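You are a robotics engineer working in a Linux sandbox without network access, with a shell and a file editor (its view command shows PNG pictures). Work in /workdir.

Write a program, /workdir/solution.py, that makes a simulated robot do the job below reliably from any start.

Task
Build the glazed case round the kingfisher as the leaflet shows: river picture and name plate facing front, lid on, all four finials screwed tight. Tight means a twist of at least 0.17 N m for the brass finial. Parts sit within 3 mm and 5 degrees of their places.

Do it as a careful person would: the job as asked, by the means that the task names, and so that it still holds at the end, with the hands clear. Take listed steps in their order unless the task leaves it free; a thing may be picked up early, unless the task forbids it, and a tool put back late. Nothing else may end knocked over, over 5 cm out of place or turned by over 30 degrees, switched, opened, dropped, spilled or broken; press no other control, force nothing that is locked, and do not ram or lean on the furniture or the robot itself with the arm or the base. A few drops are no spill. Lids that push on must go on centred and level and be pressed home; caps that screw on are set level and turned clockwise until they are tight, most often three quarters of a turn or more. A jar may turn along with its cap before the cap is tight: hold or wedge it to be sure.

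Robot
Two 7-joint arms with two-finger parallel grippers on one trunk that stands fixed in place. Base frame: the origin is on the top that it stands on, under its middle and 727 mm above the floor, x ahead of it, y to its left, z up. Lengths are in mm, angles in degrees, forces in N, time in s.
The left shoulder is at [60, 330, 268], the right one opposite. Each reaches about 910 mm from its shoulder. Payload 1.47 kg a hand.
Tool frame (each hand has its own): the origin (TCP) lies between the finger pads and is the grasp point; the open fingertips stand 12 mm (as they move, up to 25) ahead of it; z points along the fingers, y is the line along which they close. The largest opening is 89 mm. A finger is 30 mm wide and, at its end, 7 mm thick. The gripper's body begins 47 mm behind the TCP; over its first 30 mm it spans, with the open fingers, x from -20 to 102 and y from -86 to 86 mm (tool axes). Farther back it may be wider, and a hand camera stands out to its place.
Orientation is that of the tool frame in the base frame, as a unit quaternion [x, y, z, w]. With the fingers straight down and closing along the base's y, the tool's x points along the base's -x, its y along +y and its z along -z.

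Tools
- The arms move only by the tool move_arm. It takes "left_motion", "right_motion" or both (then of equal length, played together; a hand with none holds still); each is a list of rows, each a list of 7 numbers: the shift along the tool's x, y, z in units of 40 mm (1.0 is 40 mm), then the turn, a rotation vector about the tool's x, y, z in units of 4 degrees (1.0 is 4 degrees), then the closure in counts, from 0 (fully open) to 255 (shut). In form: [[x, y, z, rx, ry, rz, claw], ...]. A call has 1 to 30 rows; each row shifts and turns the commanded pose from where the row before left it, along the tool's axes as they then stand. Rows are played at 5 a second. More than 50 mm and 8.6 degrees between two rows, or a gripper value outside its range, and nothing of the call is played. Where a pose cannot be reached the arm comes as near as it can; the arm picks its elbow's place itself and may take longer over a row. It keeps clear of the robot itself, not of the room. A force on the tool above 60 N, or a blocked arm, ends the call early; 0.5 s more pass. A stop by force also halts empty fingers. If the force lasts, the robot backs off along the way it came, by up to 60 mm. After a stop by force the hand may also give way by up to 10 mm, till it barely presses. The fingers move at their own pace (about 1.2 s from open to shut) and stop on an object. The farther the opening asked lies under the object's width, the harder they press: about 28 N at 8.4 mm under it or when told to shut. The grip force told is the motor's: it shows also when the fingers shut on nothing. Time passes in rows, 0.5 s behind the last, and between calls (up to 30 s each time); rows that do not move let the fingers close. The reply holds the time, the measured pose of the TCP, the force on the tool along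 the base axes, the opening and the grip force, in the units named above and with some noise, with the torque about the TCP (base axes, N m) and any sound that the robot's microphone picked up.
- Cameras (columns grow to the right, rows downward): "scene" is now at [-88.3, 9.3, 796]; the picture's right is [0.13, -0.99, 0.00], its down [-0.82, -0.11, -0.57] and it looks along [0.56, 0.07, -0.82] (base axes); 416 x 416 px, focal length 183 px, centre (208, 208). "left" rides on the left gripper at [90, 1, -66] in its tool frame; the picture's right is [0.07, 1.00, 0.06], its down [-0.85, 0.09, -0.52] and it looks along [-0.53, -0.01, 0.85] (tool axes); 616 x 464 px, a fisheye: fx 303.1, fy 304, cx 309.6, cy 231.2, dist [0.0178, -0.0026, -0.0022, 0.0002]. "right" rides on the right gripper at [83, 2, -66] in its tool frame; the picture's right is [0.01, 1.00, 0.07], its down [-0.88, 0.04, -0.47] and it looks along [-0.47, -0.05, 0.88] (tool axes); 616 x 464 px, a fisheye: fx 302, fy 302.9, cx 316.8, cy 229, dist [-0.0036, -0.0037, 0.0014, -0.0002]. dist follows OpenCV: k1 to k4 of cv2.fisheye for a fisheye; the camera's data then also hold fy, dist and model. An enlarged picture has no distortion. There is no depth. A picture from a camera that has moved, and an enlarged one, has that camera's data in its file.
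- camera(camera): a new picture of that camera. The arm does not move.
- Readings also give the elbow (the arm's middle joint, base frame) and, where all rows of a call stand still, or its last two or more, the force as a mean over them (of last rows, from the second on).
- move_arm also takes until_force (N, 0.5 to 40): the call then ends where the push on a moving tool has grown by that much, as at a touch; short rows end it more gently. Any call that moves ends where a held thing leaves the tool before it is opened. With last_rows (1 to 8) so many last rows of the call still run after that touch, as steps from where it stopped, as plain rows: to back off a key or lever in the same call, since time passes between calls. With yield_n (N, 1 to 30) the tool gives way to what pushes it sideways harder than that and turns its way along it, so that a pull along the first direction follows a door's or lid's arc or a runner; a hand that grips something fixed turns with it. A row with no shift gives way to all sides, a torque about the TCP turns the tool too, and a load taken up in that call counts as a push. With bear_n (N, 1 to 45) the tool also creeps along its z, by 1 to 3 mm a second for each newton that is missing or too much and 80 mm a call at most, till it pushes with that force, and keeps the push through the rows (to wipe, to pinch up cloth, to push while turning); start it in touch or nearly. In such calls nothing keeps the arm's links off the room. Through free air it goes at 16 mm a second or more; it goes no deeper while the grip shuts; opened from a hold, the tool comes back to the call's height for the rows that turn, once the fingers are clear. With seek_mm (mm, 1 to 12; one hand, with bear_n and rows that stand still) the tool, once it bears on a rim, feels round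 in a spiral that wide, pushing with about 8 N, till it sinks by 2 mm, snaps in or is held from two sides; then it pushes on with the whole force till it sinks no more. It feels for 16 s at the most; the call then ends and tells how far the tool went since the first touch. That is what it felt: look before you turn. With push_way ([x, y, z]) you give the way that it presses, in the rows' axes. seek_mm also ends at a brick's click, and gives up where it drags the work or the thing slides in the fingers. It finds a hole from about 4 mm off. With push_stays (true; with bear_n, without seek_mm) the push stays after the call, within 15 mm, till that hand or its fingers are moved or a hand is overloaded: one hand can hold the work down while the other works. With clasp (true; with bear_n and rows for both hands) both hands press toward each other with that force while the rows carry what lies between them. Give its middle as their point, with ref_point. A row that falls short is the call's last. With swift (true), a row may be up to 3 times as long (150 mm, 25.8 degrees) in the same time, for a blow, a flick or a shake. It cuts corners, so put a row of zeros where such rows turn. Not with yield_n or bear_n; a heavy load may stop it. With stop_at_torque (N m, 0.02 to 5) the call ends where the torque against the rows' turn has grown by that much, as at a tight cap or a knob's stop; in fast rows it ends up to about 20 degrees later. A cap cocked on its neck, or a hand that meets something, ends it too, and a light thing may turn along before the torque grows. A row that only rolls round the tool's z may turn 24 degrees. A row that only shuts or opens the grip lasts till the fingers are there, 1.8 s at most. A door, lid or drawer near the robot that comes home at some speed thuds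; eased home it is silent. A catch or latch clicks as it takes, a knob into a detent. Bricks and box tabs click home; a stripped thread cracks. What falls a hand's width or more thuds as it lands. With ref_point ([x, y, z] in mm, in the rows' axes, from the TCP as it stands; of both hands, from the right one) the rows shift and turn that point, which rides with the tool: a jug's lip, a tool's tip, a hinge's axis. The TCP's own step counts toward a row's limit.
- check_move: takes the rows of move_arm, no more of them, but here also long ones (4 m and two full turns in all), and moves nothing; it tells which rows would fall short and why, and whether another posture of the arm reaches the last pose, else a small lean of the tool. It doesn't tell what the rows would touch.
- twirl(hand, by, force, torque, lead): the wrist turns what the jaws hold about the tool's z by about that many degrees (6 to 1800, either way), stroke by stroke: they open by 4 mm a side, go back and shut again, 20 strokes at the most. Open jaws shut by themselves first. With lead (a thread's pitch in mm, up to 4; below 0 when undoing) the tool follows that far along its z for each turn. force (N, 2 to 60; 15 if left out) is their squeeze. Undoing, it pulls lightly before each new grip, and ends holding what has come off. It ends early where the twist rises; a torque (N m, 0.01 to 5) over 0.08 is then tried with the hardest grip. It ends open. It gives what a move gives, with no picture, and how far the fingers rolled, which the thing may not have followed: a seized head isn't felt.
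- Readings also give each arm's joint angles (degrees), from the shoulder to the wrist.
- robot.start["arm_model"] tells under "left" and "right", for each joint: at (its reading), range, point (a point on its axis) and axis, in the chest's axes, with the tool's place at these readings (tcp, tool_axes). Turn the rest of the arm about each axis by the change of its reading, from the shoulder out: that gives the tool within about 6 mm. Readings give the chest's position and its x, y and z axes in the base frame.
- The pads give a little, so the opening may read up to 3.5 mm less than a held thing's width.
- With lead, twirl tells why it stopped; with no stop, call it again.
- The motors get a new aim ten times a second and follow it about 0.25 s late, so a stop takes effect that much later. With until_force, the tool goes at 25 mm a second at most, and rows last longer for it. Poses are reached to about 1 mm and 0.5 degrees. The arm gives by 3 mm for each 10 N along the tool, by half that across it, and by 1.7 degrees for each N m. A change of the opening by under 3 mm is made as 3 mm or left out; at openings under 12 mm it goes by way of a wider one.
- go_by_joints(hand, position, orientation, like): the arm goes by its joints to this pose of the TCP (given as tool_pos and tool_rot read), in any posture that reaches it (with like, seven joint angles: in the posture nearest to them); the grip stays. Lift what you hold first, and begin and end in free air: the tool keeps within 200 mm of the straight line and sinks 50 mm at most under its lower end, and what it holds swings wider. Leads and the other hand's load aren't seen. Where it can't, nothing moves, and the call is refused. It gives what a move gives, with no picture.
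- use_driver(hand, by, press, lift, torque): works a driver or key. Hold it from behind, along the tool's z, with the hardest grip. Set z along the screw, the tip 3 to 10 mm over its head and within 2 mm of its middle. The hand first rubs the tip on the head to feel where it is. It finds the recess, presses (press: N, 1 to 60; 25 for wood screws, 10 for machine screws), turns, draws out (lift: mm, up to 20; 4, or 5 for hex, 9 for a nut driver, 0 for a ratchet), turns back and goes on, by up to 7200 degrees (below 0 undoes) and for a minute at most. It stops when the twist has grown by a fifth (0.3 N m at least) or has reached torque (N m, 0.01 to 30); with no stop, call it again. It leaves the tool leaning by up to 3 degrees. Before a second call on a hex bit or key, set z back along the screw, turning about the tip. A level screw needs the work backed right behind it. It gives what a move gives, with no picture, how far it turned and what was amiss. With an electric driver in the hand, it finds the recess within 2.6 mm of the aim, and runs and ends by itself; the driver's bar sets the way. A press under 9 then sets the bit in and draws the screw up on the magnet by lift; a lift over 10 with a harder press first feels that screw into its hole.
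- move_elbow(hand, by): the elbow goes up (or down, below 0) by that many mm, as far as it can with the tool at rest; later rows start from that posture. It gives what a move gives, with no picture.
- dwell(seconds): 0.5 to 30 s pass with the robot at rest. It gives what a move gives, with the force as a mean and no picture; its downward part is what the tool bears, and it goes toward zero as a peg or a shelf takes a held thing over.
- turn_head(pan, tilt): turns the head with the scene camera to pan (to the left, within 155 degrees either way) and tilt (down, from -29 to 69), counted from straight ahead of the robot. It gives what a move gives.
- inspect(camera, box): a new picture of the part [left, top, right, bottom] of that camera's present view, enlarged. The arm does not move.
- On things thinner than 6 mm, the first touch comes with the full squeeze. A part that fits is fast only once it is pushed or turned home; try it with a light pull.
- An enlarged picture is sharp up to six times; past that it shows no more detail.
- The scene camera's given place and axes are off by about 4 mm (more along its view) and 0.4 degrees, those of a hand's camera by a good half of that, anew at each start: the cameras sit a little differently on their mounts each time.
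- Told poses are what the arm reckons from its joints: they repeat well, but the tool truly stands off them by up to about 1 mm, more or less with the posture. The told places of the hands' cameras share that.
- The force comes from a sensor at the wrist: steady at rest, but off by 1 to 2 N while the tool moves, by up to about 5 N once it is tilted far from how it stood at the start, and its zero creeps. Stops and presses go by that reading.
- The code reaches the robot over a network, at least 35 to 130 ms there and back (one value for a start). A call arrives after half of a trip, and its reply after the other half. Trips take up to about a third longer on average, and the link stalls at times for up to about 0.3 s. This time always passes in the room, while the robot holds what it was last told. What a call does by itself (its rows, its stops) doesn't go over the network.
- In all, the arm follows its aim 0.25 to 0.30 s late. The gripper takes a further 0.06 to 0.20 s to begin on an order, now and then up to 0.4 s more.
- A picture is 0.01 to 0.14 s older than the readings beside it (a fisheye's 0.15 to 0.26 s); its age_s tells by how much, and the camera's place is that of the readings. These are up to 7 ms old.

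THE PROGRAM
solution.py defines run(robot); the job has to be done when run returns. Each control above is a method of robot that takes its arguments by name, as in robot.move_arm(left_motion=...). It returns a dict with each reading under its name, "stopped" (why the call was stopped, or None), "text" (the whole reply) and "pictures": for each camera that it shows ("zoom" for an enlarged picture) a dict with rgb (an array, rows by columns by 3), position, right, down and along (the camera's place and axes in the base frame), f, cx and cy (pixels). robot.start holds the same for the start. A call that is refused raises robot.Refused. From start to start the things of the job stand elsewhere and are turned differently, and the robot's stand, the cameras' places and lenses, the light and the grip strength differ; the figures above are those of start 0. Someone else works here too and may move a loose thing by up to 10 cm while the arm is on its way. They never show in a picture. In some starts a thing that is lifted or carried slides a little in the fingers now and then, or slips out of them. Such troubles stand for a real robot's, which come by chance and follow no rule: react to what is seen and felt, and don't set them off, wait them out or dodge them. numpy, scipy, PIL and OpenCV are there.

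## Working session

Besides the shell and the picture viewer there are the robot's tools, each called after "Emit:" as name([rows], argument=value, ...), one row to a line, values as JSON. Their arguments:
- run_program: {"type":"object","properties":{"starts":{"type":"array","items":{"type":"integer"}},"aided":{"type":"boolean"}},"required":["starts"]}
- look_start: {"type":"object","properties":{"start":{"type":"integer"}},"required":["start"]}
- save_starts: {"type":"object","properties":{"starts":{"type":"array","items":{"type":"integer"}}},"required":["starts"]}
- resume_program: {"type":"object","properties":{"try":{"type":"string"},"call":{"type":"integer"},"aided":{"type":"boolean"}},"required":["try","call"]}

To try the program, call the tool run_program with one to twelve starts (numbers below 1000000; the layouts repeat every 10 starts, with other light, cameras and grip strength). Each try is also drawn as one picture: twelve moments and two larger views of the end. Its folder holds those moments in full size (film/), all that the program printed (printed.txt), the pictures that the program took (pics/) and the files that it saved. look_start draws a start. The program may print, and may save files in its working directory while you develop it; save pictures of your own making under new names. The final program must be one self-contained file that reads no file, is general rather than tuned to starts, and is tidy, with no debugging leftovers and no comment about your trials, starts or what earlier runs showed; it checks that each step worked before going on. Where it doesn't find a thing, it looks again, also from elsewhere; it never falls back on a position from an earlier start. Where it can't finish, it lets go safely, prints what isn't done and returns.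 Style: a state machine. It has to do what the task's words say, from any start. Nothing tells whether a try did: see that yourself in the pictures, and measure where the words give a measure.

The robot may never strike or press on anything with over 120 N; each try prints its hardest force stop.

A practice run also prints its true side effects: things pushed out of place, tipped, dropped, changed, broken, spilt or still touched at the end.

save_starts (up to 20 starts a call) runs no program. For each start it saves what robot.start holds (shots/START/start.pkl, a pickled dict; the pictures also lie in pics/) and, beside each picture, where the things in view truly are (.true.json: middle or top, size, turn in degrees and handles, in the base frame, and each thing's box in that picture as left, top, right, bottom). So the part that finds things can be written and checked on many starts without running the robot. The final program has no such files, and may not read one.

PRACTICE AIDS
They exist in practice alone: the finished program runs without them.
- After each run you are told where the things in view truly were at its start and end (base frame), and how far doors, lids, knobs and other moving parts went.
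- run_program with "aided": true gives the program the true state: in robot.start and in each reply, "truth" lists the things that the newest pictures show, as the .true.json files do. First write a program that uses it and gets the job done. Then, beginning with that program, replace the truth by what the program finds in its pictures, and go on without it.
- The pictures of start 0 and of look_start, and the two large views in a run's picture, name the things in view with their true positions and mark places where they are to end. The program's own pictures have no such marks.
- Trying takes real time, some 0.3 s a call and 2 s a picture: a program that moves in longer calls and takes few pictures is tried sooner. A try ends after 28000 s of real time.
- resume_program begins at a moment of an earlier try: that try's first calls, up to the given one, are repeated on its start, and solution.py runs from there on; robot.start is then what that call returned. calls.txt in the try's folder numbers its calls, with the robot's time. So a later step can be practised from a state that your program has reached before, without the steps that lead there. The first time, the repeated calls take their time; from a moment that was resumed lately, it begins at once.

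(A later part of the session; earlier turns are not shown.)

```bash
cd /workdir && cat src/c_vision.py src/d_bench.py
```

```text
# ---------------------------------------------------------------------------------- pictures

class View:
    """An enlarged picture, with its camera's pose and the (shape, pose) of what stands in its way."""

    def __init__(self, picture, camera, screens=(), grey=(0, 0), source="scene"):
        self.camera, self.screens, self.grey, self.source = camera, list(screens), grey, source
        self.focal = picture["f"]
        self.centre = np.array([picture["cx"], picture["cy"]]) - 0.5
        self.image = cv2.GaussianBlur((np.asarray(picture["rgb"], np.float32) / 255) ** 0.7, (0, 0), 0.9)
        self.size = np.array(self.image.shape[1::-1])
        self.grain = max(3 * np.median(length(cv2.Sobel(self.image, -1, 1, 0, scale=1 / 8)[::4, ::4])), 0.004)

    @property
    def eye(self):
        return self.camera[:3, 3]

    def move(self, motion):
        self.camera = motion @ self.camera
        self.screens = [(shape, motion @ place) for shape, place in self.screens]

    def halved(self):
        view = copy.copy(self)
        view.image, view.size = cv2.pyrDown(self.image), self.size // 2
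        view.focal, view.centre = self.focal / 2, self.centre / 2
        return view

    def project(self, points):
        local = (points - self.eye) @ self.camera[:3, :3]
        return self.centre + self.focal * local[..., :2] / np.maximum(local[..., 2:], 1.0)

    def covers(self, pixels):
        return ((pixels > 3) & (pixels < self.size - 4)).all(-1)

    def tints(self, points, screens=()):
        """At those points that show: the logarithms of red and of blue over green, less those of grey."""
        columns, rows = self.project(points[self.shows(points, screens)]).round().astype(int).T
        levels = np.log(self.image[rows, columns] + 0.01)
        return levels[:, ::2] - levels[:, 1:2] - self.grey

    def shows(self, points, screens=()):
        """Which points lie in the picture and behind neither a hand nor a (shape, pose) of screens."""
        shown = self.covers(self.project(points))
        for shape, place in self.screens + list(screens):
            back = inverse(place)
            shown[shown] = ~shape.hides(apply(back, points[shown]), apply(back, self.eye), 0.6)
        return shown


def stitch(whole, tiles, factor=2.5):
    """A picture made finer by enlarged tiles of it, each brought to its brightness."""
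    picture = dict(whole, **{key: whole[key] * factor for key in ("f", "cx", "cy")})
    coarse = cv2.resize(np.asarray(whole["rgb"], np.float32), None, fx=factor, fy=factor)
    total = np.dstack([coarse, np.ones_like(coarse[..., 0])]) / 100
    for tile in tiles:
        zoom = picture["f"] / tile["f"]
        warp = np.c_[zoom * np.eye(2), [picture[key] - 0.5 - zoom * (tile[key] - 0.5) for key in ("cx", "cy")]]
        fade = np.minimum.outer(*(np.clip(np.bartlett(n) * 12, 0, 1) for n in tile["rgb"].shape[:2]))[..., None]
        patch = cv2.warpAffine(np.float32(np.dstack([tile["rgb"] * fade, fade])), warp, coarse.shape[1::-1])
        patch[..., :3] *= (coarse * patch[..., 3:]).sum() / max(patch[..., :3].sum(), 1)
        total += patch
    return dict(picture, rgb=total[..., :3] / total[..., 3:])


def sample(image, pixels):
    return cv2.remap(image, pixels.astype(np.float32), None, cv2.INTER_LINEAR)


class Track:
    """The edges that a picture shows near the outline that a shape is expected to have in it."""

    PEAKS = 6

    def __init__(self, view, shape, place, reach, screens):
        self.view = view
        points, tangents = shape.outline(apply(inverse(place), view.eye))
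        world = apply(place, points)
        pixels = view.project(world)
        along = view.project(apply(place, points + tangents)) - pixels
        zoom = view.focal / np.maximum((world - view.eye) @ view.camera[:3, 2], 1.0)
        keep = view.shows(world, screens) & (length(along) > 0.15 * zoom)
        self.points, self.pixels, self.zoom = points[keep], pixels[keep], zoom[keep]
        along = unit(along[keep])
        self.normals = along[:, ::-1] * (-1, 1)
        self.offsets = self.weights = np.zeros((0, self.PEAKS))
        if keep.any():
            self.scan(along, int(np.clip(reach * np.median(self.zoom), self.PEAKS, 90)))

    def scan(self, along, span):
        """Keep the strongest edges across the outline: their offsets in mm, and weights up to 1."""
        steps = np.arange(-span, span + 1)
        normals, along = self.normals[:, None], along[:, None]
        lines = self.pixels[:, None] + steps[:, None] * normals
        taps = [lines + k * along for k in np.linspace(-1, 1, 5) * max(2, 1.2 * np.median(self.zoom))]
        image = self.view.image
        across, askew = (length(sum(sample(image, tap + way) - sample(image, tap - way) for tap in taps)) / 10
                         for way in (normals, along))
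        before, here, after, askew = across[:, :-2], across[:, 1:-1], across[:, 2:], askew[:, 1:-1]
        peak = (here > before) & (here >= after)
        between = peak * (after - before) / np.maximum(4 * here - 2 * before - 2 * after, 1e-9)
        weights = peak * here ** 2 / (here ** 2 + 6 * askew ** 2 + 1e-12) * here / (here + self.view.grain)
        weights *= here > 0.5 * self.view.grain
        best = np.argsort(-weights, axis=1)[:, :self.PEAKS]
        self.weights = np.take_along_axis(weights, best, 1)
        self.offsets = np.take_along_axis(steps[1:-1] + between, best, 1) / self.zoom[:, None]

    def motion(self, place):
        """How far, in mm, each piece of the outline moves sideways when the shape goes to place."""
        return ((self.view.project(apply(place, self.points)) - self.pixels) * self.normals).sum(1) / self.zoom


def align(views, shape, model, spread, reach, screens=(), slack=0.2):
    """Find the numbers x for which the shape, at model(x, view), lies on the edges of all views.

    spread tells how far each number may be from zero, slack how far the true thing may differ
    from its shape. Returns x and the support: the share of the outline that was found in the
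    pictures, or NaN if hardly any of it is in view.
    """
    spread = np.asarray(spread, float)
    x, support = np.zeros(len(spread)), 0.0
    guesses = np.random.default_rng(0).uniform(-1, 1, (600, len(x)))
    for span in (reach, 1.0 + slack):
        tracks = [Track(view, shape, model(x * spread, view), span, screens) for view in views]
        offsets = np.vstack([track.offsets for track in tracks])
        weights = np.vstack([track.weights for track in tracks])
        if len(offsets) < 12:
            return x * spread, np.nan
        sharpest = np.hypot(slack, 0.6 / np.concatenate([track.zoom for track in tracks]))[:, None]
        jacobian = np.transpose([
            np.concatenate([track.motion(model((x + step) * spread, track.view)) for track in tracks]) / 0.01
            for step in 0.01 * np.eye(len(x))])

        def settle(step, blur):
            while True:
                width = np.hypot(blur, sharpest)
                misses = offsets - (jacobian @ step)[:, None]
                pull = weights * np.exp(-0.5 * (misses / width) ** 2)
                if blur < 0.01:
                    return np.minimum(pull.max(1) / 0.6, 1).mean(), step
                pull /= (pull.sum(1, keepdims=True) + 0.2) * (2 * width) ** 2
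                stiffness = jacobian.T * pull.sum(1) @ jacobian + np.eye(len(x))
                step = step + np.linalg.solve(stiffness, jacobian.T @ (pull * misses).sum(1) - x - step)
                blur *= 0.75

        results = [settle(np.zeros(len(x)), blur) for blur in (span / 2, 0.3)]
        if span > 2:
            few = slice(None, None, 1 + len(offsets) // 250)
            misses = offsets[few] - (guesses @ jacobian[few].T)[..., None]
            scores = (weights[few] / (1 + (5 * misses / span) ** 2)).max(2).sum(1)
            results += [settle(guesses[k], span / 5) for k in np.argsort(-scores)[:4]]
        support, step = max(results, key=lambda result: result[0] - 0.005 * length(x + result[1]) ** 2)
        x = x + step
    return x * spread, support


def refine(views, shape, place, spread, reach, screens=(), slack=0.2, pivot=None):
    """Fit a pose that may be off by spread (three shifts, three turns) in the frame of pivot."""
    pivot = pose(apply(place, shape.middle)) if pivot is None else pivot
    inner = inverse(pivot) @ place
    x, support = align(views, shape, lambda x, _: pivot @ twist(x) @ inner, spread, reach, screens, slack)
    return pivot @ twist(x) @ inner, support


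def calibrate(views, shape, rough):
    """From views of one camera round a shape: the camera's correction, the shape's pose and relative size."""
    spread = np.array([2, 2, 4, 0.3, 0.3, 0.3, 10, 10, 10, 0.15, 0.15, 3, 0.03])
    fits = [(view, *refine([view], shape, rough, (7, 7, 12, 0.5, 0.5, 2), 10)) for view in views]
    fits = [(view, inverse(view.camera) @ place @ pose(shape.middle)) for view, place, support in fits if support > 0.6]
    if len(fits) < 4:
        return None

    def misses(x):
        rows, x = [x], x * spread
        middle = rough @ twist(x[6:12]) @ pose(shape.middle * (1 + x[12]))
        for view, seen in fits:
            expected = inverse(view.camera @ twist(x[:6])) @ middle
            rows += [(expected[:3, 3] - seen[:3, 3] * (1 + x[12])) / 0.4, turn_between(seen, expected) / 0.08]
        return np.concatenate(rows)

    x = least_squares(misses, np.zeros(len(spread)), loss="soft_l1", f_scale=2).x * spread
    return twist(x[:6]), rough @ twist(x[6:12]), 1 + x[12]



class Relief:
    """Where the views agree on level edges, by height and direction, over a square of the tray."""

    def __init__(self, views, middle, half, cell=1.25):
        self.views, self.middle, self.cell, self.layers = views, middle, cell, {}
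        self.coarse = [view.halved() if view.focal * cell > 2.5 * length(view.eye - middle[:3, 3]) else view
                       for view in views]
        steps = np.arange(-half, half, cell)
        self.grid = apply(middle, np.dstack(np.meshgrid(steps, steps, [0])))

    def layer(self, height):
        """The strength of edges across each of eight directions, in percent."""
        if height not in self.layers:
            angles = np.arange(8, dtype=np.float32) * np.pi / 8
            mix = np.array([np.cos(angles) ** 2, np.sin(2 * angles), np.sin(angles) ** 2])
            total, seen = 0, 0
            for view in self.coarse:
                pixels = view.project(self.grid + UP * height)
                dx, dy = (cv2.Sobel(sample(view.image, pixels), -1, *order, scale=1 / 8) for order in ((1, 0), (0, 1)))
                across = np.abs(np.dstack([(dx * dx).sum(2), (dx * dy).sum(2), (dy * dy).sum(2)]) @ mix) + 1e-9
                strength = across / (across + 5 * np.roll(across, 4, 2)) / (1 + view.grain / np.sqrt(across))
                covered = cv2.erode(view.covers(pixels).astype(np.float32), None)[..., None]
                total, seen = total + covered * cv2.dilate(strength, None), seen + covered
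            percent = 100 * total / np.maximum(seen, 0.75 * len(self.views))
            self.layers[height] = np.ascontiguousarray(np.moveaxis(percent, 2, 0), np.uint8)
        return self.layers[height]

    def search(self, shape, posture, symmetry, count):
        """The likeliest poses of a shape that lies on the tray in that posture, turned any way."""
        points, tangents = shape.outline(apply(inverse(posture), 1e4 * UP))
        points, tangents = apply(posture, points), tangents @ posture[:3, :3].T
        keep = np.unique((points / (2 * self.cell)).round(), axis=0, return_index=True)[1]
        keep = np.random.default_rng(0).permutation(keep[np.abs(tangents[keep, 2]) < 0.5])[:60]
        points, across = points[keep], heading_of(tangents[keep].T) + 90
        radius, size = int(length(points[:, :2]).max() / self.cell) + 2, len(self.grid)
        best, yaws = np.zeros((2, size, size), np.float32)
        for yaw in np.arange(0, symmetry, min(90 / radius, ROUND)):
            votes = np.zeros((size + 2 * radius,) * 2, np.uint16)
            for (x, y, z), angle in zip(apply(pose(yaw=yaw), points), across + yaw):
                row, column = radius - round(y / self.cell), radius - round(x / self.cell)
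                votes[row:row + size, column:column + size] += self.layer(3 * round(z / 3))[round(angle / 22.5) % 8]
            votes = cv2.blur(np.float32(votes[radius:-radius, radius:-radius]), (3, 3))
            yaws[votes > best] = yaw
            best = np.maximum(best, votes)
        peaks = np.argwhere((best == cv2.dilate(best, np.ones((11, 11)))) & (best > 15 * len(points)))
        peaks = sorted(map(tuple, peaks), key=lambda peak: -best[peak])[:count]
        return [pose(self.grid[peak], heading_of(self.middle[:, 0]) + yaws[peak]) @ posture for peak in peaks]


# ---------------------------------------------------------------------------------- the bench

FOUND = 0.38    # the least support of a part in a place where it is expected
SURE = 0.54     # the same, anywhere else


@dataclass(eq=False)
class Part:
    kind: Kind
    place: np.ndarray
    seat: np.ndarray = None     # its pose in the case's frame, once it is built in


def face_points(shape, face, eye):
    """Points of a shape's upper body, or of its front, back or top if that faces the eye."""
    if face == "body":
        points = shape.skin[shape.skin[:, 2] > 0.6 * shape.high[2]]
        return 0.7 * points + 0.3 * points.mean(0)
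    _, side, top = normal = {"front": (0, -1, 0), "back": (0, 1, 0), "top": (0, 0, 1)}[face]
    heights = [1] if top else np.linspace(0.6, 0.85, 4)
    points = np.array(list(itertools.product(np.linspace(-0.8, 0.8, 25), [side], heights))) * shape.high
    return points if unit(eye - shape.middle) @ normal > 0.15 else points[:0]


def tint_miss(views, kind, place, screens):
    """How far the colours at that place are from those of the kind; strong ones may differ more."""
    misses = []
    for view, (face, known) in itertools.product(views, kind.tints.items()):
        points = apply(place, face_points(kind.shape, face, apply(inverse(place), view.eye)))
        tints = np.vstack([known, view.tints(points, screens)])
        tints /= 1 + 2 * length(tints)[:, None]
        if len(tints) > 10:
            misses.append(np.quantile(length(tints[1:] - tints[0]), 0.3))
    return np.mean(misses) if misses else 0.0


def lettering(view, shape, place, screens):
    """How plainly letters show high up on the shape's front, up to 1; below 0 if it is seen to be bare."""
    points = apply(place, [[shape.high * (x, -1, z) for x in np.linspace(-0.7, 0.7, 60)] for z in (0.68, 0.72, 0.76)])
    facing, shown = -unit(apply(inverse(place), view.eye) - shape.middle)[1], view.shows(points[1], screens)
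    if facing < 0.2 or shown.sum() < 20:
        return 0.0
    levels = sample(view.image, view.project(points[:, shown])).mean((0, 2))
    ripple = np.median(np.abs(levels[4:] - 2 * levels[2:-2] + levels[:-4])) / view.grain
    return facing * np.log2(np.clip(ripple / 1.6, 0.5, 2))


def right_way(views, kind, place, screens):
    """Of the poses with the same outline, that in which letters and colours agree best; and how well they do."""
    turns = [(0, 0), (180, 0), (0, 180), (180, 180)][:4 if kind.lettered else 2 if "front" in kind.tints else 1]
    ways = [place @ pose(kind.shape.middle, *turn) @ pose(-kind.shape.middle) for turn in turns]
    marks = [0.2 * sum(lettering(view, kind.shape, way, screens) for view in views if kind.lettered)
             - 3 * max(tint_miss(views, kind, way, screens) - 0.07, 0) for way in ways]
    return ways[np.argmax(marks)], max(marks)


def measure_plinth(views, rough, scale):
    """From views of one camera round the plinth: the camera's correction, the plinth's pose and its scale."""
    guesses = Relief(views, rough, 170, 2).search(plinth_shape(scale), pose(), 360, 1) if views else ()
    if not guesses:
        return None
    fits = [(*refine(views, plinth_shape(size), guesses[0], (5, 5, 10, 0.1, 0.1, 2), 10, slack=1.5), size)
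            for size in scale * np.linspace(0.92, 1.08, 7)]
    case, _, scale = max(fits, key=lambda fit: fit[1])
    for _ in range(2):
        result = calibrate(views, plinth_shape(scale), case)
        if result is None:
            return None
        correction, case, scale = *result[:2], scale * result[2]
    return correction, case, scale


def clearance(tool, opening, obstacles):
    """How near the hand comes to the obstacles on its way straight down to that pose, up to 20 mm."""
    hand = hand_shape(round(opening))
    points = obstacles[length(obstacles[:, :2] - tool[:2, 3]) < 170]
    points = np.vstack([points - UP * lift for lift in (0, 25, 50)])
    points = points[points[:, 2] > apply(tool, hand.corners)[:, 2].min() - 1.5]
    return hand.gap(apply(inverse(tool), points)).min(initial=20.0)


class Bench:
    """What is known of the case and of the parts round it."""

    def __init__(self, case, scale):
        self.case, self.scale = case, scale
        self.plinth, self.kinds = plinth_shape(scale), part_kinds(scale)
        self.parts, self.stands = [], []
        self.trays = sorted((case @ pose((x * scale, 40 * scale, 0)) for x in (280, 0, -280)), key=lambda at: -at[1, 3])

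    @property
    def floor(self):
        return self.case[2, 3]

    @property
    def deck(self):
        """The height of the case's top face."""
        closed = any(part.kind.name == "lid" and part.seat is not None for part in self.parts)
        return self.scale * (LID_TOP if closed else SAND)

    def loose(self, kind=None):
        return [part for part in self.parts if part.seat is None and kind in (None, part.kind)]

    def missing(self, kind):
        return len(kind.seats) - sum(part.kind is kind for part in self.parts)

    def free_seats(self, kind):
        taken = [part.seat[:3, 3] for part in self.parts if part.kind is kind and part.seat is not None]
        return [seat for seat in kind.seats if all(length(seat[:3, 3] - other) > 1 for other in taken)]

    def solids(self, but=None):
        parts = [(part.kind.shape, part.place) for part in self.parts if part is not but]
        return [(self.plinth, self.case)] + parts + self.stands

    def obstacles(self, but=None):
        points = np.vstack([apply(place, shape.skin) for shape, place in self.solids(but)])
        return points[np.unique((points / 4).round(), axis=0, return_index=True)[1]]

    def follow_case(self, views):
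        """See where the case stands now, and shift each camera's views so that they agree on it."""
        screens = self.solids()[1:]
        case, support = refine(views, self.plinth, self.case, (3, 3, 0.3, 0.05, 0.05, 1.5), 5, screens)
        if not support > SURE:
            guesses = [self.case] + Relief(views, self.case, 240, 2).search(self.plinth, pose(), 360, 4)
            fits = [refine(views, self.plinth, guess, (10, 10, 0.3, 0.05, 0.05, 5), 14, screens)
                    for guess in guesses if length(turn_between(guess, self.case)) < 60]
            case, support = max([(case, support)] + fits, key=lambda fit: np.nan_to_num(fit[1]))
        if not support > FOUND:
            raise Setback("the case is not where it stood")
        case = pose((*case[:2, 3], self.floor), heading_of(case[:, 0]))
        for part in self.parts:
            if part.seat is not None:
                part.place = case @ inverse(self.case) @ part.place
        self.case = case
        for group in [list(group) for _, group in itertools.groupby(views, lambda view: view.source)]:
            seen, support = refine(group, self.plinth, case, (0.6, 0.6, 0.6, 0.12, 0.12, 0.12), 1.9, screens)
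            for view in group if support > FOUND else ():
                view.move(case @ inverse(seen))

    def examine(self, views, kind, place, but=None, doubt=1.0):
        """Fit a loose part near that place; returns its pose and its support."""
        pivot = pose(apply(place, kind.shape.middle), heading_of(place[:, 0]))
        spread = 4, 12, 12, 12
        if tilt_of(place) < UPRIGHT and abs(place[2, 3] - self.floor - kind.rest) < 3:
            pivot = at_height(pivot, apply(place, kind.shape.corners)[:, 2].max())
            spread = 1, 5 if kind.shape.high[1] < 4 else 1, 1, 6
        return refine(views, kind.shape, place, (5, 5, *np.multiply(doubt, spread)), 8, self.solids(but),
                      kind.slack + 0.15, pivot)

    def recognise(self, views, kind, guess):
        """The pose of a part near the guess, and a score for its outline, letters and colours."""
        (place, support), screens = self.examine(views, kind, guess), self.solids()
        if not support > FOUND:
            return place, 0.0
        place, support = self.examine(views, kind, place, doubt=0.5)
        shown = np.mean([view.shows(apply(place, kind.shape.skin[::5]), screens) for view in views])
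        place, mark = right_way(views, kind, place, screens)
        return place, support * min(0.4 + shown, 1) + mark

    def taken(self, kind, place):
        """Whether a part at that place would be stuck in a known thing."""
        points = apply(place, kind.shape.skin[::5])
        return any((shape.gap(apply(inverse(other), points)) < 3).mean() > 0.6
                   for shape, other in self.solids() if shape is not kind.stand)

    def review(self, reliefs):
        """Forget the loose parts that are no longer where they were."""
        for part in self.loose():
            relief = min(reliefs, key=lambda relief: length((relief.middle - part.place)[:2, 3]))
            part.place, support = self.examine(relief.views, part.kind, part.place, part, 0.5)
            if not support > SURE + 0.1:
                self.parts.remove(part)

    def guesses(self, relief, kind, decks):
        """Where the relief may show a part of that kind: on the tray, on decks of such heights, or in a seat."""
        for posture in kind.postures(decks):
            guesses = relief.search(kind.shape, posture, 360 if tilt_of(posture) else kind.symmetry, 20)
            free = (guess for guess in guesses if not self.taken(kind, guess))
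            yield from itertools.islice(free, self.missing(kind) + 4)
        if relief.middle is self.trays[1]:
            yield from (shifted(self.case @ seat, UP * kind.thread / 2) for seat in self.free_seats(kind))

    def discover(self, reliefs):
        """Add the missing parts, the largest ones first. reliefs maps each relief to the heights of its decks."""
        for kind in sorted(filter(self.missing, self.kinds), key=lambda kind: -kind.shape.solids[0].area):
            fits = [self.recognise(relief.views, kind, guess)
                    for relief, decks in reliefs.items() for guess in self.guesses(relief, kind, decks)]
            for place, score in sorted(fits, key=lambda fit: -fit[1]):
                if score > SURE and self.missing(kind) and not self.taken(kind, place):
                    self.add(Part(kind, place))

    def add(self, part):
        kind = part.kind
        foot = pose((*part.place[:2, 3], self.floor), heading_of(self.trays[0][:, 0]))
        stands = [place for shape, place in self.stands if shape is kind.stand]
        if kind.stand and len(stands) < len(kind.seats) and all(length((foot - at)[:2, 3]) > 25 for at in stands):
            self.stands.append((kind.stand, foot))
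        if not kind.thread:
            part.seat = next((seat for seat in self.free_seats(kind) if self.sits(part, seat)), None)
        self.parts.append(part)

    def sits(self, part, seat):
        """Whether the part lies within 3 mm and 5 degrees of that seat."""
        kind, seen = part.kind, inverse(self.case @ seat) @ part.place
        turn = (heading_of(seen[:, 0]) + kind.symmetry / 2) % kind.symmetry - kind.symmetry / 2
        middle = UP * kind.shape.middle
        return length(apply(seen, middle) - middle) < 3 and np.hypot(tilt_of(seen), turn * (kind.symmetry > ROUND)) < 5
```

```bash
cd /workdir && cat src/e_arm.py src/f_plan.py
```

```text
# ---------------------------------------------------------------------------------- the robot

WIDEST = 88.9


class Setback(Exception):
    """A step did not work."""


class Blocked(Setback):
    """An arm cannot go the way that was planned."""


def fingertip(opening):
    """How far ahead of the TCP the fingers end; they swing on links."""
    return np.sqrt(55 ** 2 - (opening / 2 - 9) ** 2) - 30.4


@lru_cache(maxsize=None)
def hand_shape(opening):
    """The gripper and its camera in the tool frame."""
    pad, tip = opening / 2, fingertip(opening)

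    def slab(*rows):
        return np.array([(sign * x, y, z) for x, ys, z in rows for y in ys for sign in (-1, 1)])

    finger = [
        slab((12, (pad, pad + 7), tip), (15, (pad, pad + 7), tip - 3), (15, (pad, pad + 7), tip - 43)),
        slab((9, (pad, pad + 13), tip - 7), (9, (pad, pad + 13), tip - 43)),
        slab((17, (pad + 5, pad + 19), tip - 39), (17, (12,), -76), (13, (pad + 35,), tip - 58),
             (13, (59 + 0.3 * opening,), -70), (13, (50,), -100)),
    ]
    body = [
        slab((20, (-30, 30), -47), (25, (-50, 50), -77), (38, (-52, 52), -100), (38, (-52, 52), -150)),
        box(14, 25, -120, -85, (-43, 0)),
        box(18, 15, -85, -48, (86, 1)),
        box(37, 15, -150, -85, (67, 1)),
        lathe((45, -150), (45, -250), sides=8),
    ]
    return Shape(finger + [solid * (1, -1, 1) for solid in finger] + body)


def camera_pose(picture):
    matrix = pose(picture["position"])
    axes = np.column_stack([picture["right"], picture["down"], picture["along"]])
    matrix[:3, :3] = Rotation.from_matrix(axes).as_matrix()
    return matrix


def numbers(values):
    return [float(value) for value in values]


class Chain:
    """The joints of one arm."""

    STRAIGHTEST = 40    # of the elbow
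    INWARD = 10         # the left shoulder would brush the leaflet beside it if it turned farther out

    def __init__(self, model, chest):
        self.zero, self.range = np.array(model["at"]), np.array(model["range"])
        self.points, self.axes = np.array(model["point"]) + chest, unit(np.array(model["axis"]))
        self.tool = pose(np.array(model["tcp"]) + chest)
        self.tool[:3, :3] = np.transpose(model["tool_axes"])
        self.shoulder = self.points[0]

    def forward(self, joints):
        """The tool's pose, and a point and the axis of each joint."""
        turn, shift, points, axes = np.eye(3), np.zeros(3), [], []
        for point, axis, angle in zip(self.points, self.axes, np.radians(joints - self.zero)):
            points.append(turn @ point + shift)
            axes.append(turn @ axis)
            turn = turn @ cv2.Rodrigues(axis * angle)[0]
            shift = points[-1] - turn @ point
        moved = np.eye(4)
        moved[:3, :3], moved[:3, 3] = turn, shift
        return moved @ self.tool, np.array(points), np.array(axes)

    def solve(self, target, margin=3.0):
        """Joint angles, elbow up and off their limits, that reach the target; or None."""
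        joints = np.array([heading_of(target[:3, 3] - self.shoulder) * self.axes[0, 2], 10, 0, 100, 0, 70, 0])
        tool, _, axes = self.forward(joints)
        x, wanted = tool[:3, 1], target[:3, 1]
        joints[6] = np.degrees(np.arctan2(np.cross(x, wanted) @ axes[6], x @ wanted))
        joints = self.converge(joints, target, fixed=2)
        if joints is not None and self.shoulder[1] > 0 and joints[0] < self.INWARD:
            joints[[0, 2]] = self.INWARD, joints[0] - self.INWARD
            joints = self.converge(joints, target, fixed=0)
        if joints is None or joints[3] < self.STRAIGHTEST:
            return None
        return joints if ((joints > self.range[:, 0] + margin) & (joints < self.range[:, 1] - margin)).all() else None

    def converge(self, joints, target, fixed):
        """Move all joints but one till the tool is at the target."""
        free = np.arange(7) != fixed
        for _ in range(30):
            tool, points, axes = self.forward(joints)
            miss = np.r_[target[:3, 3] - tool[:3, 3], 200 * cv2.Rodrigues(target[:3, :3] @ tool[:3, :3].T)[0][:, 0]]
            if length(miss) < 0.3:
                return (joints + 177) % 360 - 177
            jacobian = np.r_[np.cross(axes, tool[:3, 3] - points).T, 200 * axes.T][:, free]
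            step = jacobian.T @ np.linalg.solve(jacobian @ jacobian.T + 25 * np.eye(6), miss)
            joints[free] += np.degrees(step) * min(1, 0.4 / np.abs(step).max())
        return None


class Arm:
    """One arm with its gripper and camera. aim is the pose that it was last told to take."""

    def __init__(self, robot, side, readings):
        self.robot, self.side, self.readings = robot, side, readings
        self.chain = Chain(readings["arm_model"][side], np.array(readings["chest position"]))
        self.sign = np.sign(self.chain.shoulder[1])
        self.bias, self.correction, self.grey = np.zeros(3), np.eye(4), np.zeros(2)
        picture = readings["pictures"][side]
        self.lens = picture["f"], np.array([picture["cx"], picture["cy"]]), np.array(picture["rgb"].shape[1::-1])
        self.mount = inverse(self.tool) @ camera_pose(picture)
        self.aim, self.opening = self.tool, WIDEST
        self.moved = False
        self.other = None

    def read(self, name):
        return np.array(self.readings[f"{self.side}_{name}"], float)

    @property
    def tool(self):
        matrix = pose(self.read("tool_pos") + self.bias)
        matrix[:3, :3] = Rotation.from_quat(self.read("tool_rot")).as_matrix()
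        return matrix

    @property
    def width(self):
        return float(self.read("width"))

    @property
    def holding(self):
        return self.opening == 0 and self.width > 1.0

    def outward(self, point):
        """The heading from the shoulder to a point."""
        return heading_of(point - self.chain.shoulder)

    def call(self, control, **arguments):
        """Work a control; returns why it was stopped, or None."""
        held = self.holding
        try:
            reply = getattr(self.robot, control)(**arguments)
        except self.robot.Refused as refusal:
            raise Blocked(f"{control} was refused: {refusal}") from refusal
        self.readings.update(reply)
        self.moved = control not in ("dwell", "inspect")
        if held and not self.holding and "left the tool" in reply["text"]:
            self.aim = self.tool
            raise Setback("the part slipped out of the fingers")
        return reply["stopped"]

    def play(self, rows, **options):
        claw = 255 * (1 - self.opening / WIDEST)
        return self.call("move_arm", **{f"{self.side}_motion": [numbers([*row, claw]) for row in rows]}, **options)

    def grip(self, opening):
        if opening != self.opening:
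            self.opening = min(opening, WIDEST)
            self.play([np.zeros(6)])

    def glide(self, target, speed=150.0, touch=None):
        """Go straight to the target. With touch (N), returns whether something was met on the way."""
        start = self.aim
        shift, turn = target[:3, 3] - start[:3, 3], turn_between(start, target)
        count = int(np.clip(np.ceil(max(5 * length(shift) / speed, length(turn) / 6)), 1, 30))
        rows = [np.r_[shift @ (start @ twist(np.r_[0, 0, 0, turn * k / count]))[:3, :3] / 40, turn / 4] / count
                for k in range(count)]
        stopped = self.play(rows, **({"until_force": touch} if touch else {}))
        if not stopped:
            self.aim = target
        elif touch and "as much as was asked" in stopped:
            share = np.clip((self.tool[:3, 3] - start[:3, 3]) @ shift / max(shift @ shift, 1e-6), 0, 1)
            self.aim = shifted(start @ twist(np.r_[0, 0, 0, turn * share]), shift * share)
        else:
            self.aim = self.tool
            raise Setback(stopped)
        if length(self.tool[:3, 3] - self.aim[:3, 3]) > 5 + length(self.read("ft_force")):
            self.aim = self.tool
            raise Blocked("the arm fell short")
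        return bool(stopped)

    def trim(self, target):
        """Make up for the joints' friction till the tool stands right over the target."""
        for _ in range(4):
            miss = (target[:3, 3] - self.tool[:3, 3]) * (1, 1, 0)
            if length(miss) < 0.45 or length((self.aim - target)[:2, 3]) > 2:
                return
            self.glide(shifted(self.aim, 0.6 * miss))

    def twirl(self, by):
        """Turn a finial on its thread; returns whether it got tight. The fingers end open."""
        self.opening = WIDEST
        stopped = self.call("twirl", hand=self.side, by=by, lead=PITCH if by > 0 else -PITCH, force=20,
                            torque=TIGHT if by > 0 else 2 * TIGHT)
        self.aim, self.opening = self.tool, self.width
        return "torque asked for" in (stopped or "")

    def raised(self, tool, height):
        tool = at_height(tool, height)
        return self.stretched(tool, apply(tool, FINGERTIP * UP))

    def rise(self, height):
        if self.aim[2, 3] < height - 1:
            self.glide(self.raised(self.aim, height))

    def swing(self, target, load=(FINGERTIP * UP,), splits=2):
        """Go through free air by the joints, elbow up; in stages where the load (tool frame) would dip."""
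        joints = self.chain.solve(target)
        if joints is None:
            raise Blocked("a pose is out of reach")
        halfway = self.chain.forward((self.read("joint angles") + joints) / 2)[0]
        first, middle, last = (apply(tool, load)[:, 2].min() for tool in (self.aim, halfway, target))
        dip = max(min(first, last) - middle, 0)
        halfway = self.raised(halfway, halfway[2, 3] + dip)
        can_split = splits and self.chain.solve(halfway) is not None
        if dip < 8 or not can_split:
            with contextlib.suppress(*([Blocked] if can_split else [])):
                return self.turn_joints(target, joints)
        self.swing(halfway, load, splits - 1)
        return self.swing(target, load, splits - 1)

    def turn_joints(self, target, joints):
        stopped = self.call("go_by_joints", hand=self.side, position=numbers(target[:3, 3] - self.bias),
                            orientation=numbers(Rotation.from_matrix(target[:3, :3]).as_quat()), like=numbers(joints))
        self.aim = self.tool if stopped else target
        if stopped:
            raise Setback(stopped)

    def stretched(self, tool, pivot):
        """The tool pose, leaned outward about the pivot no more than the arm needs to reach it."""
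        frame = pose(pivot, self.outward(pivot))
        leaned = (frame @ pose(pitch=-lean) @ inverse(frame) @ tool for lean in range(0, 25, 6))
        return next((option for option in leaned if self.chain.solve(option) is not None), tool)

    def park(self):
        """Go to a place high up on the arm's own side."""
        place = self.chain.shoulder + (330, 110 * self.sign, 110)
        if length(self.aim[:3, 3] - place) > 5:
            self.swing(fingers_down(place, self.outward(place)))

    def bones(self, joints):
        """Points along the forearm and the hand."""
        tool, points, _ = self.chain.forward(joints)
        line = [points[3], points[5], apply(tool, 20 * UP), apply(tool, self.mount[:3, 3])]
        return np.vstack([np.linspace(a, b, 8) for a, b in zip(line, line[1:])])

    def vantage(self, point, heading, slant, distance):
        """The tool pose from which the camera sees the point, slant off the vertical toward heading."""
        tool = fingers_down((0, 0, 0), heading, 22 - slant)
        eye = point + distance * pose(yaw=heading, pitch=slant)[:3, 2]
        return shifted(tool, eye - apply(tool, self.mount[:3, 3]))

    def orbit(self, point, count, slants, distance, floor):
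        """So many poses that look at the point from as different sides as the arm can reach above floor."""
        poses = [self.vantage(point, self.outward(point) + turn, slant, distance)
                 for turn in range(-150, 151, 30) for slant in slants]
        poses = [tool for tool in poses if tool[2, 3] > floor and self.chain.solve(tool) is not None]
        marks = np.array([apply(tool, [self.mount[:3, 3], (0, 0, -150), (0, 100, 0)]).ravel() for tool in poses])
        chosen = [0] if poses else []
        while 0 < len(chosen) < min(count, len(poses)):
            chosen.append(length(marks[:, None] - marks[chosen]).min(1).argmax())
        return [poses[k] for k in chosen]

    def tour(self, poses, points, fine=False):
        """Pictures of the points from those of the poses that the arm gets to."""
        views, backward = [], bool(self.read("joint angles")[6] > 0)
        for tool in sorted(poses, key=lambda tool: self.chain.solve(tool)[6], reverse=backward):
            with contextlib.suppress(Setback):
                self.swing(tool)
                views.append(self.look(points, fine=fine))
        self.park()
        return views

    def look(self, points, margin=6.0, fine=False):
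        """An enlarged picture that takes in the points, and margin round them; a fine one is made of nine."""
        if self.moved:
            self.call("dwell", seconds=0.6)
        focal, centre, size = self.lens
        local = apply(inverse(self.tool @ self.mount), points)
        pixels = centre + focal * unit(local[:, :2]) * np.arctan2(length(local[:, :2]), local[:, 2])[:, None]
        rim = (focal * margin / length(local))[:, None]
        low, high = np.clip([(pixels - rim).min(0), (pixels + rim).max(0)], centre - 200, centre + (200, 170))
        half = np.clip((high - low).max() / 2, 52, 170)
        middle = np.clip((low + high) / 2, half, size - half)
        picture = self.enlarge(middle, half)
        if fine:
            steps = np.array(list(itertools.product((-0.64, 0, 0.64), repeat=2)))
            picture = stitch(picture, [self.enlarge(middle + half * step, 0.36 * half) for step in steps])
        hands = [(hand_shape(round(arm.width)), arm.tool) for arm in (self, self.other)]
        return View(picture, shifted(camera_pose(picture), self.bias) @ self.correction, hands, self.grey, self.side)

    def enlarge(self, middle, half):
        self.call("inspect", camera=self.side, box=[int(edge) for edge in np.r_[middle - half, middle + half]])
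        return self.readings["pictures"]["zoom"]



# ---------------------------------------------------------------------------------- planning

TRANSIT = 290.0     # the least height of the TCP over the tray on the way between two places
GAPE = 12.0         # how much wider than a part the fingers open
STAND_OFF = 110.0   # from how far a hand closes in on a part that the other holds


@dataclass
class Plan:
    """How one hand takes a part and where it brings it."""
    arm: Arm
    part: Part
    grasp: np.ndarray           # the tool's pose in the part's frame
    width: float                # of the part, between the fingers
    home: np.ndarray            # the part's pose where it is taken
    seat: np.ndarray = None     # the part's pose in the case's frame
    relay: "Plan" = None        # in place of a seat: the plan of the hand that takes a fallen part over

    @property
    def opening(self):
        return opening_for(self.width)


def opening_for(width):
    return min(width + GAPE, WIDEST)


def cheapest(options, count=None):
    """Tuples that begin with a cost, in its order."""
    return sorted(options, key=lambda option: option[0])[:count]


def lifted(bench, arm, kind, place, grasp):
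    """The tool pose right over that place, high enough for the part in hand to pass over the case."""
    tool = place @ grasp
    hang = tool[2, 3] - apply(place, kind.shape.corners)[:, 2].min()
    rise = UP * (bench.floor + max(TRANSIT, ROD_TIP * bench.scale + 28 + hang) - tool[2, 3])
    return arm.stretched(shifted(tool, rise), place[:3, 3] + rise)


def crowding(arm, tools, opening):
    """How much nearer than the robot allows the hand comes to its own column and to the other arm's shoulder."""
    points = np.vstack([apply(tool, hand_shape(round(opening)).corners) for tool in tools])
    points = points[points[:, 2] < 420, :2]
    return sum(radius - length(points - owner.chain.shoulder[:2]).min(initial=radius)
               for owner, radius in ((arm, 85), (arm.other, 132)))


def strain(arm, way, opening):
    """The cost of a way up from a place, which grows toward the arm's limits; None beyond them."""
    joints = [arm.chain.solve(tool) for tool in way]
    if any(angles is None or abs(angles[6]) > 160 for angles in joints):
        return None
    bend = max(68 - joints[1][3], 0) / 4 + max(joints[0][3] - 166, 0) / 2
    return abs(joints[0][6]) / 100 + bend + crowding(arm, way, opening)


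def hand_gap(grasp, width, other_grasp, other_width):
    """How near two hands come that hold the same part."""
    points = apply(inverse(grasp) @ other_grasp, hand_shape(round(other_width)).skin)
    return hand_shape(round(width)).gap(points[length(points) < 150]).min()


def meetings(arm, grasp, other_grasp, point):
    """The costs and poses of a part at that point which both hands can hold, each from its own side."""
    frame = pose()
    frame[:3, :3] = Rotation.align_vectors([(1, 0, 0)], [(grasp - other_grasp)[:3, 2]])[0].as_matrix()
    for heading, roll in itertools.product((60, 90, 120), range(0, 360, 30)):
        place = pose(point, -arm.sign * heading, 0, roll) @ frame
        tools = place @ grasp, place @ other_grasp, place @ other_grasp @ pose(-STAND_OFF * UP)
        if max(tool[2, 2] for tool in tools) < 0.15:
            joints = [owner.chain.solve(tool, 15) for owner, tool in zip((arm, arm.other, arm.other), tools)]
            if all(angles is not None and abs(angles[5]) > 15 for angles in joints):
                yield np.sum(np.abs(joints)[:, [4, 6]] / (90, 150)) + sum(tool[2, 2] for tool in tools), place


class Planner:
    """Chooses the part, arm and grasp for a seat that leave the most room. Shuns blocked (arm, tool pose) pairs."""

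    def __init__(self, bench, arms, kind, seat, blocked):
        self.bench, self.arms, self.kind, self.blocked = bench, arms, kind, blocked
        self.turns = [pose(yaw=yaw) for yaw in range(0, 360, kind.symmetry)]
        target, loose = bench.case @ seat, bench.loose(kind)
        in_the_way = [part for part in loose if length((part.place - target)[:2, 3]) < 30]
        self.clouds = {part: bench.obstacles(but=part) for part in in_the_way or loose}
        cloud = next(iter(self.clouds.values()))
        self.puts = [(grasp, width, self.best_turns(target, grasp, width, cloud, kind.entry + 20))
                     for grasp, width in [*kind.grasps, *kind.second_grasps]]

    def plan(self):
        for way in (self.direct, self.relayed):
            for _, plan in cheapest(option for part in self.clouds for option in way(part)):
                return plan
        raise Setback(f"no hand can take the {self.kind.name} to its place")

    def costs(self, place, grasp, width, cloud, stroke):
        """The cost of that grasp at that place, with each arm that reaches there."""
        tool = place @ grasp
        room = clearance(tool, opening_for(width), cloud) if tilt_of(tool) > 135 else 0
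        for arm in self.arms if room > 0 else ():
            way = tool, shifted(tool, stroke * UP), lifted(self.bench, arm, self.kind, place, grasp)
            cost, eye = strain(arm, way, opening_for(width)), arm.mount[:3, 3]
            bans = sum(arm is who and length(apply(where, eye) - apply(tool, eye)) < 40 for who, where in self.blocked)
            if cost is not None:
                yield cost + 60 / (room + 1) + 8 * bans, arm

    def best_turns(self, place, *details):
        """For each arm that reaches there: the cost and the best of the part's like poses."""
        options = cheapest((cost, arm, place @ turn) for turn in self.turns
                           for cost, arm in self.costs(place @ turn, *details))
        return {arm: (cost, turned) for cost, arm, turned in reversed(options)}

    def direct(self, part):
        """Costs and plans by which one hand takes the part to the seat."""
        bench = self.bench
        for grasp, width, puts in self.puts[:len(self.kind.grasps)]:
            picks = self.best_turns(part.place, grasp, width, self.clouds[part], 60) if puts else {}
            for arm, (cost, place) in picks.items():
                lowest = apply(place @ grasp, hand_shape(round(width)).corners)[:, 2].min()
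                if arm in puts and (tilt_of(place) < UPRIGHT or lowest > bench.floor + 2):
                    across = arm.sign * (place[1, 3] - bench.case[1, 3]) < 0
                    cost += puts[arm][0] + (180 - tilt_of(grasp)) / 8 + length(grasp[:2, 3]) / 12 + 2 * across
                    yield cost, Plan(arm, part, grasp, width, place, inverse(bench.case) @ puts[arm][1])

    def rescues(self, part):
        """Costs and plans by which a hand takes a lying part from above, round one of its waists."""
        cloud = self.clouds[part]
        cloud = cloud[cloud[:, 2] > apply(part.place, self.kind.shape.corners)[:, 2].min() + 3]
        for height, width, step in self.kind.waists:
            for turn, lean in itertools.product(range(0, 360, step), range(-24, 25, 12)):
                across = part.place[:3, :3] @ direction(turn)
                if abs(across[2]) < np.sin(np.radians(min(step / 2, 35))) and width < WIDEST - 2:
                    tool = pose(apply(part.place, height * UP))
                    down = unit(across * across[2] - UP)
                    tool[:3, :3] = np.c_[np.cross(across, down), across, down]
                    grasp = inverse(part.place) @ tool @ pose(pitch=lean) @ pose(UP * (7 - fingertip(width)))
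                    for cost, arm in self.costs(part.place, grasp, width, cloud, 60):
                        yield cost + abs(lean) / 6, Plan(arm, part, grasp, width, part.place)

    def relayed(self, part):
        """Costs and plans by which one hand picks the part up and the other takes it to the seat."""
        bench = self.bench
        point = apply(bench.trays[1], (0, 90, TRANSIT + 50))
        for cost, giver in cheapest(self.rescues(part), 8):
            arm, takers = giver.arm.other, []
            for (grasp, width, puts), turn in itertools.product(self.puts, self.turns):
                if arm in puts and (self.kind.symmetry > 90 or abs((turn @ grasp)[:, 1] @ giver.grasp[:, 1]) < 0.05):
                    gap = hand_gap(giver.grasp, giver.width, turn @ grasp, width)
                    seat = inverse(bench.case) @ puts[arm][1] @ inverse(turn)
                    if gap > 0.5:
                        takers.append((puts[arm][0] + (180 - tilt_of(grasp)) / 8 + 8 / gap, turn @ grasp, width, seat))
            for put_cost, grasp, width, seat in cheapest(takers, 3):
                for more, place in cheapest(meetings(giver.arm, giver.grasp, grasp, point), 1):
                    yield cost + put_cost + more, replace(giver, relay=Plan(arm, part, grasp, width, place, seat))


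def plan_watch(arm, part, point, seated):
    """Where an arm best sees the part in the other hand and the point under it, clear of that hand's way down."""
    worker, options = arm.other, []
    postures = (worker.read("joint angles"), worker.chain.solve(seated))
    bones = np.vstack([worker.bones(joints) for joints in postures if joints is not None])
    back = inverse(worker.tool)
    skin = apply(back @ part.place, part.kind.shape.skin[::3])
    for heading, distance in itertools.product(range(40, 171, 10), (340, 400)):
        tool = arm.vantage(point, arm.sign * heading, 76, distance)
        joints = arm.chain.solve(tool, margin=10)
        if joints is not None and length(arm.bones(joints)[:, None] - bones).min() > 190:
            eye = apply(back @ tool, arm.mount[:3, 3])
            shown = 1 - hand_shape(round(worker.width)).hides(skin, eye).mean()
            options.append((np.sqrt(shown) * (0.5 + min(abs(unit(eye)[1]), 0.8)) - distance / 4000, tool))
    return max(options, key=lambda option: option[0], default=(0, None))[1]
```

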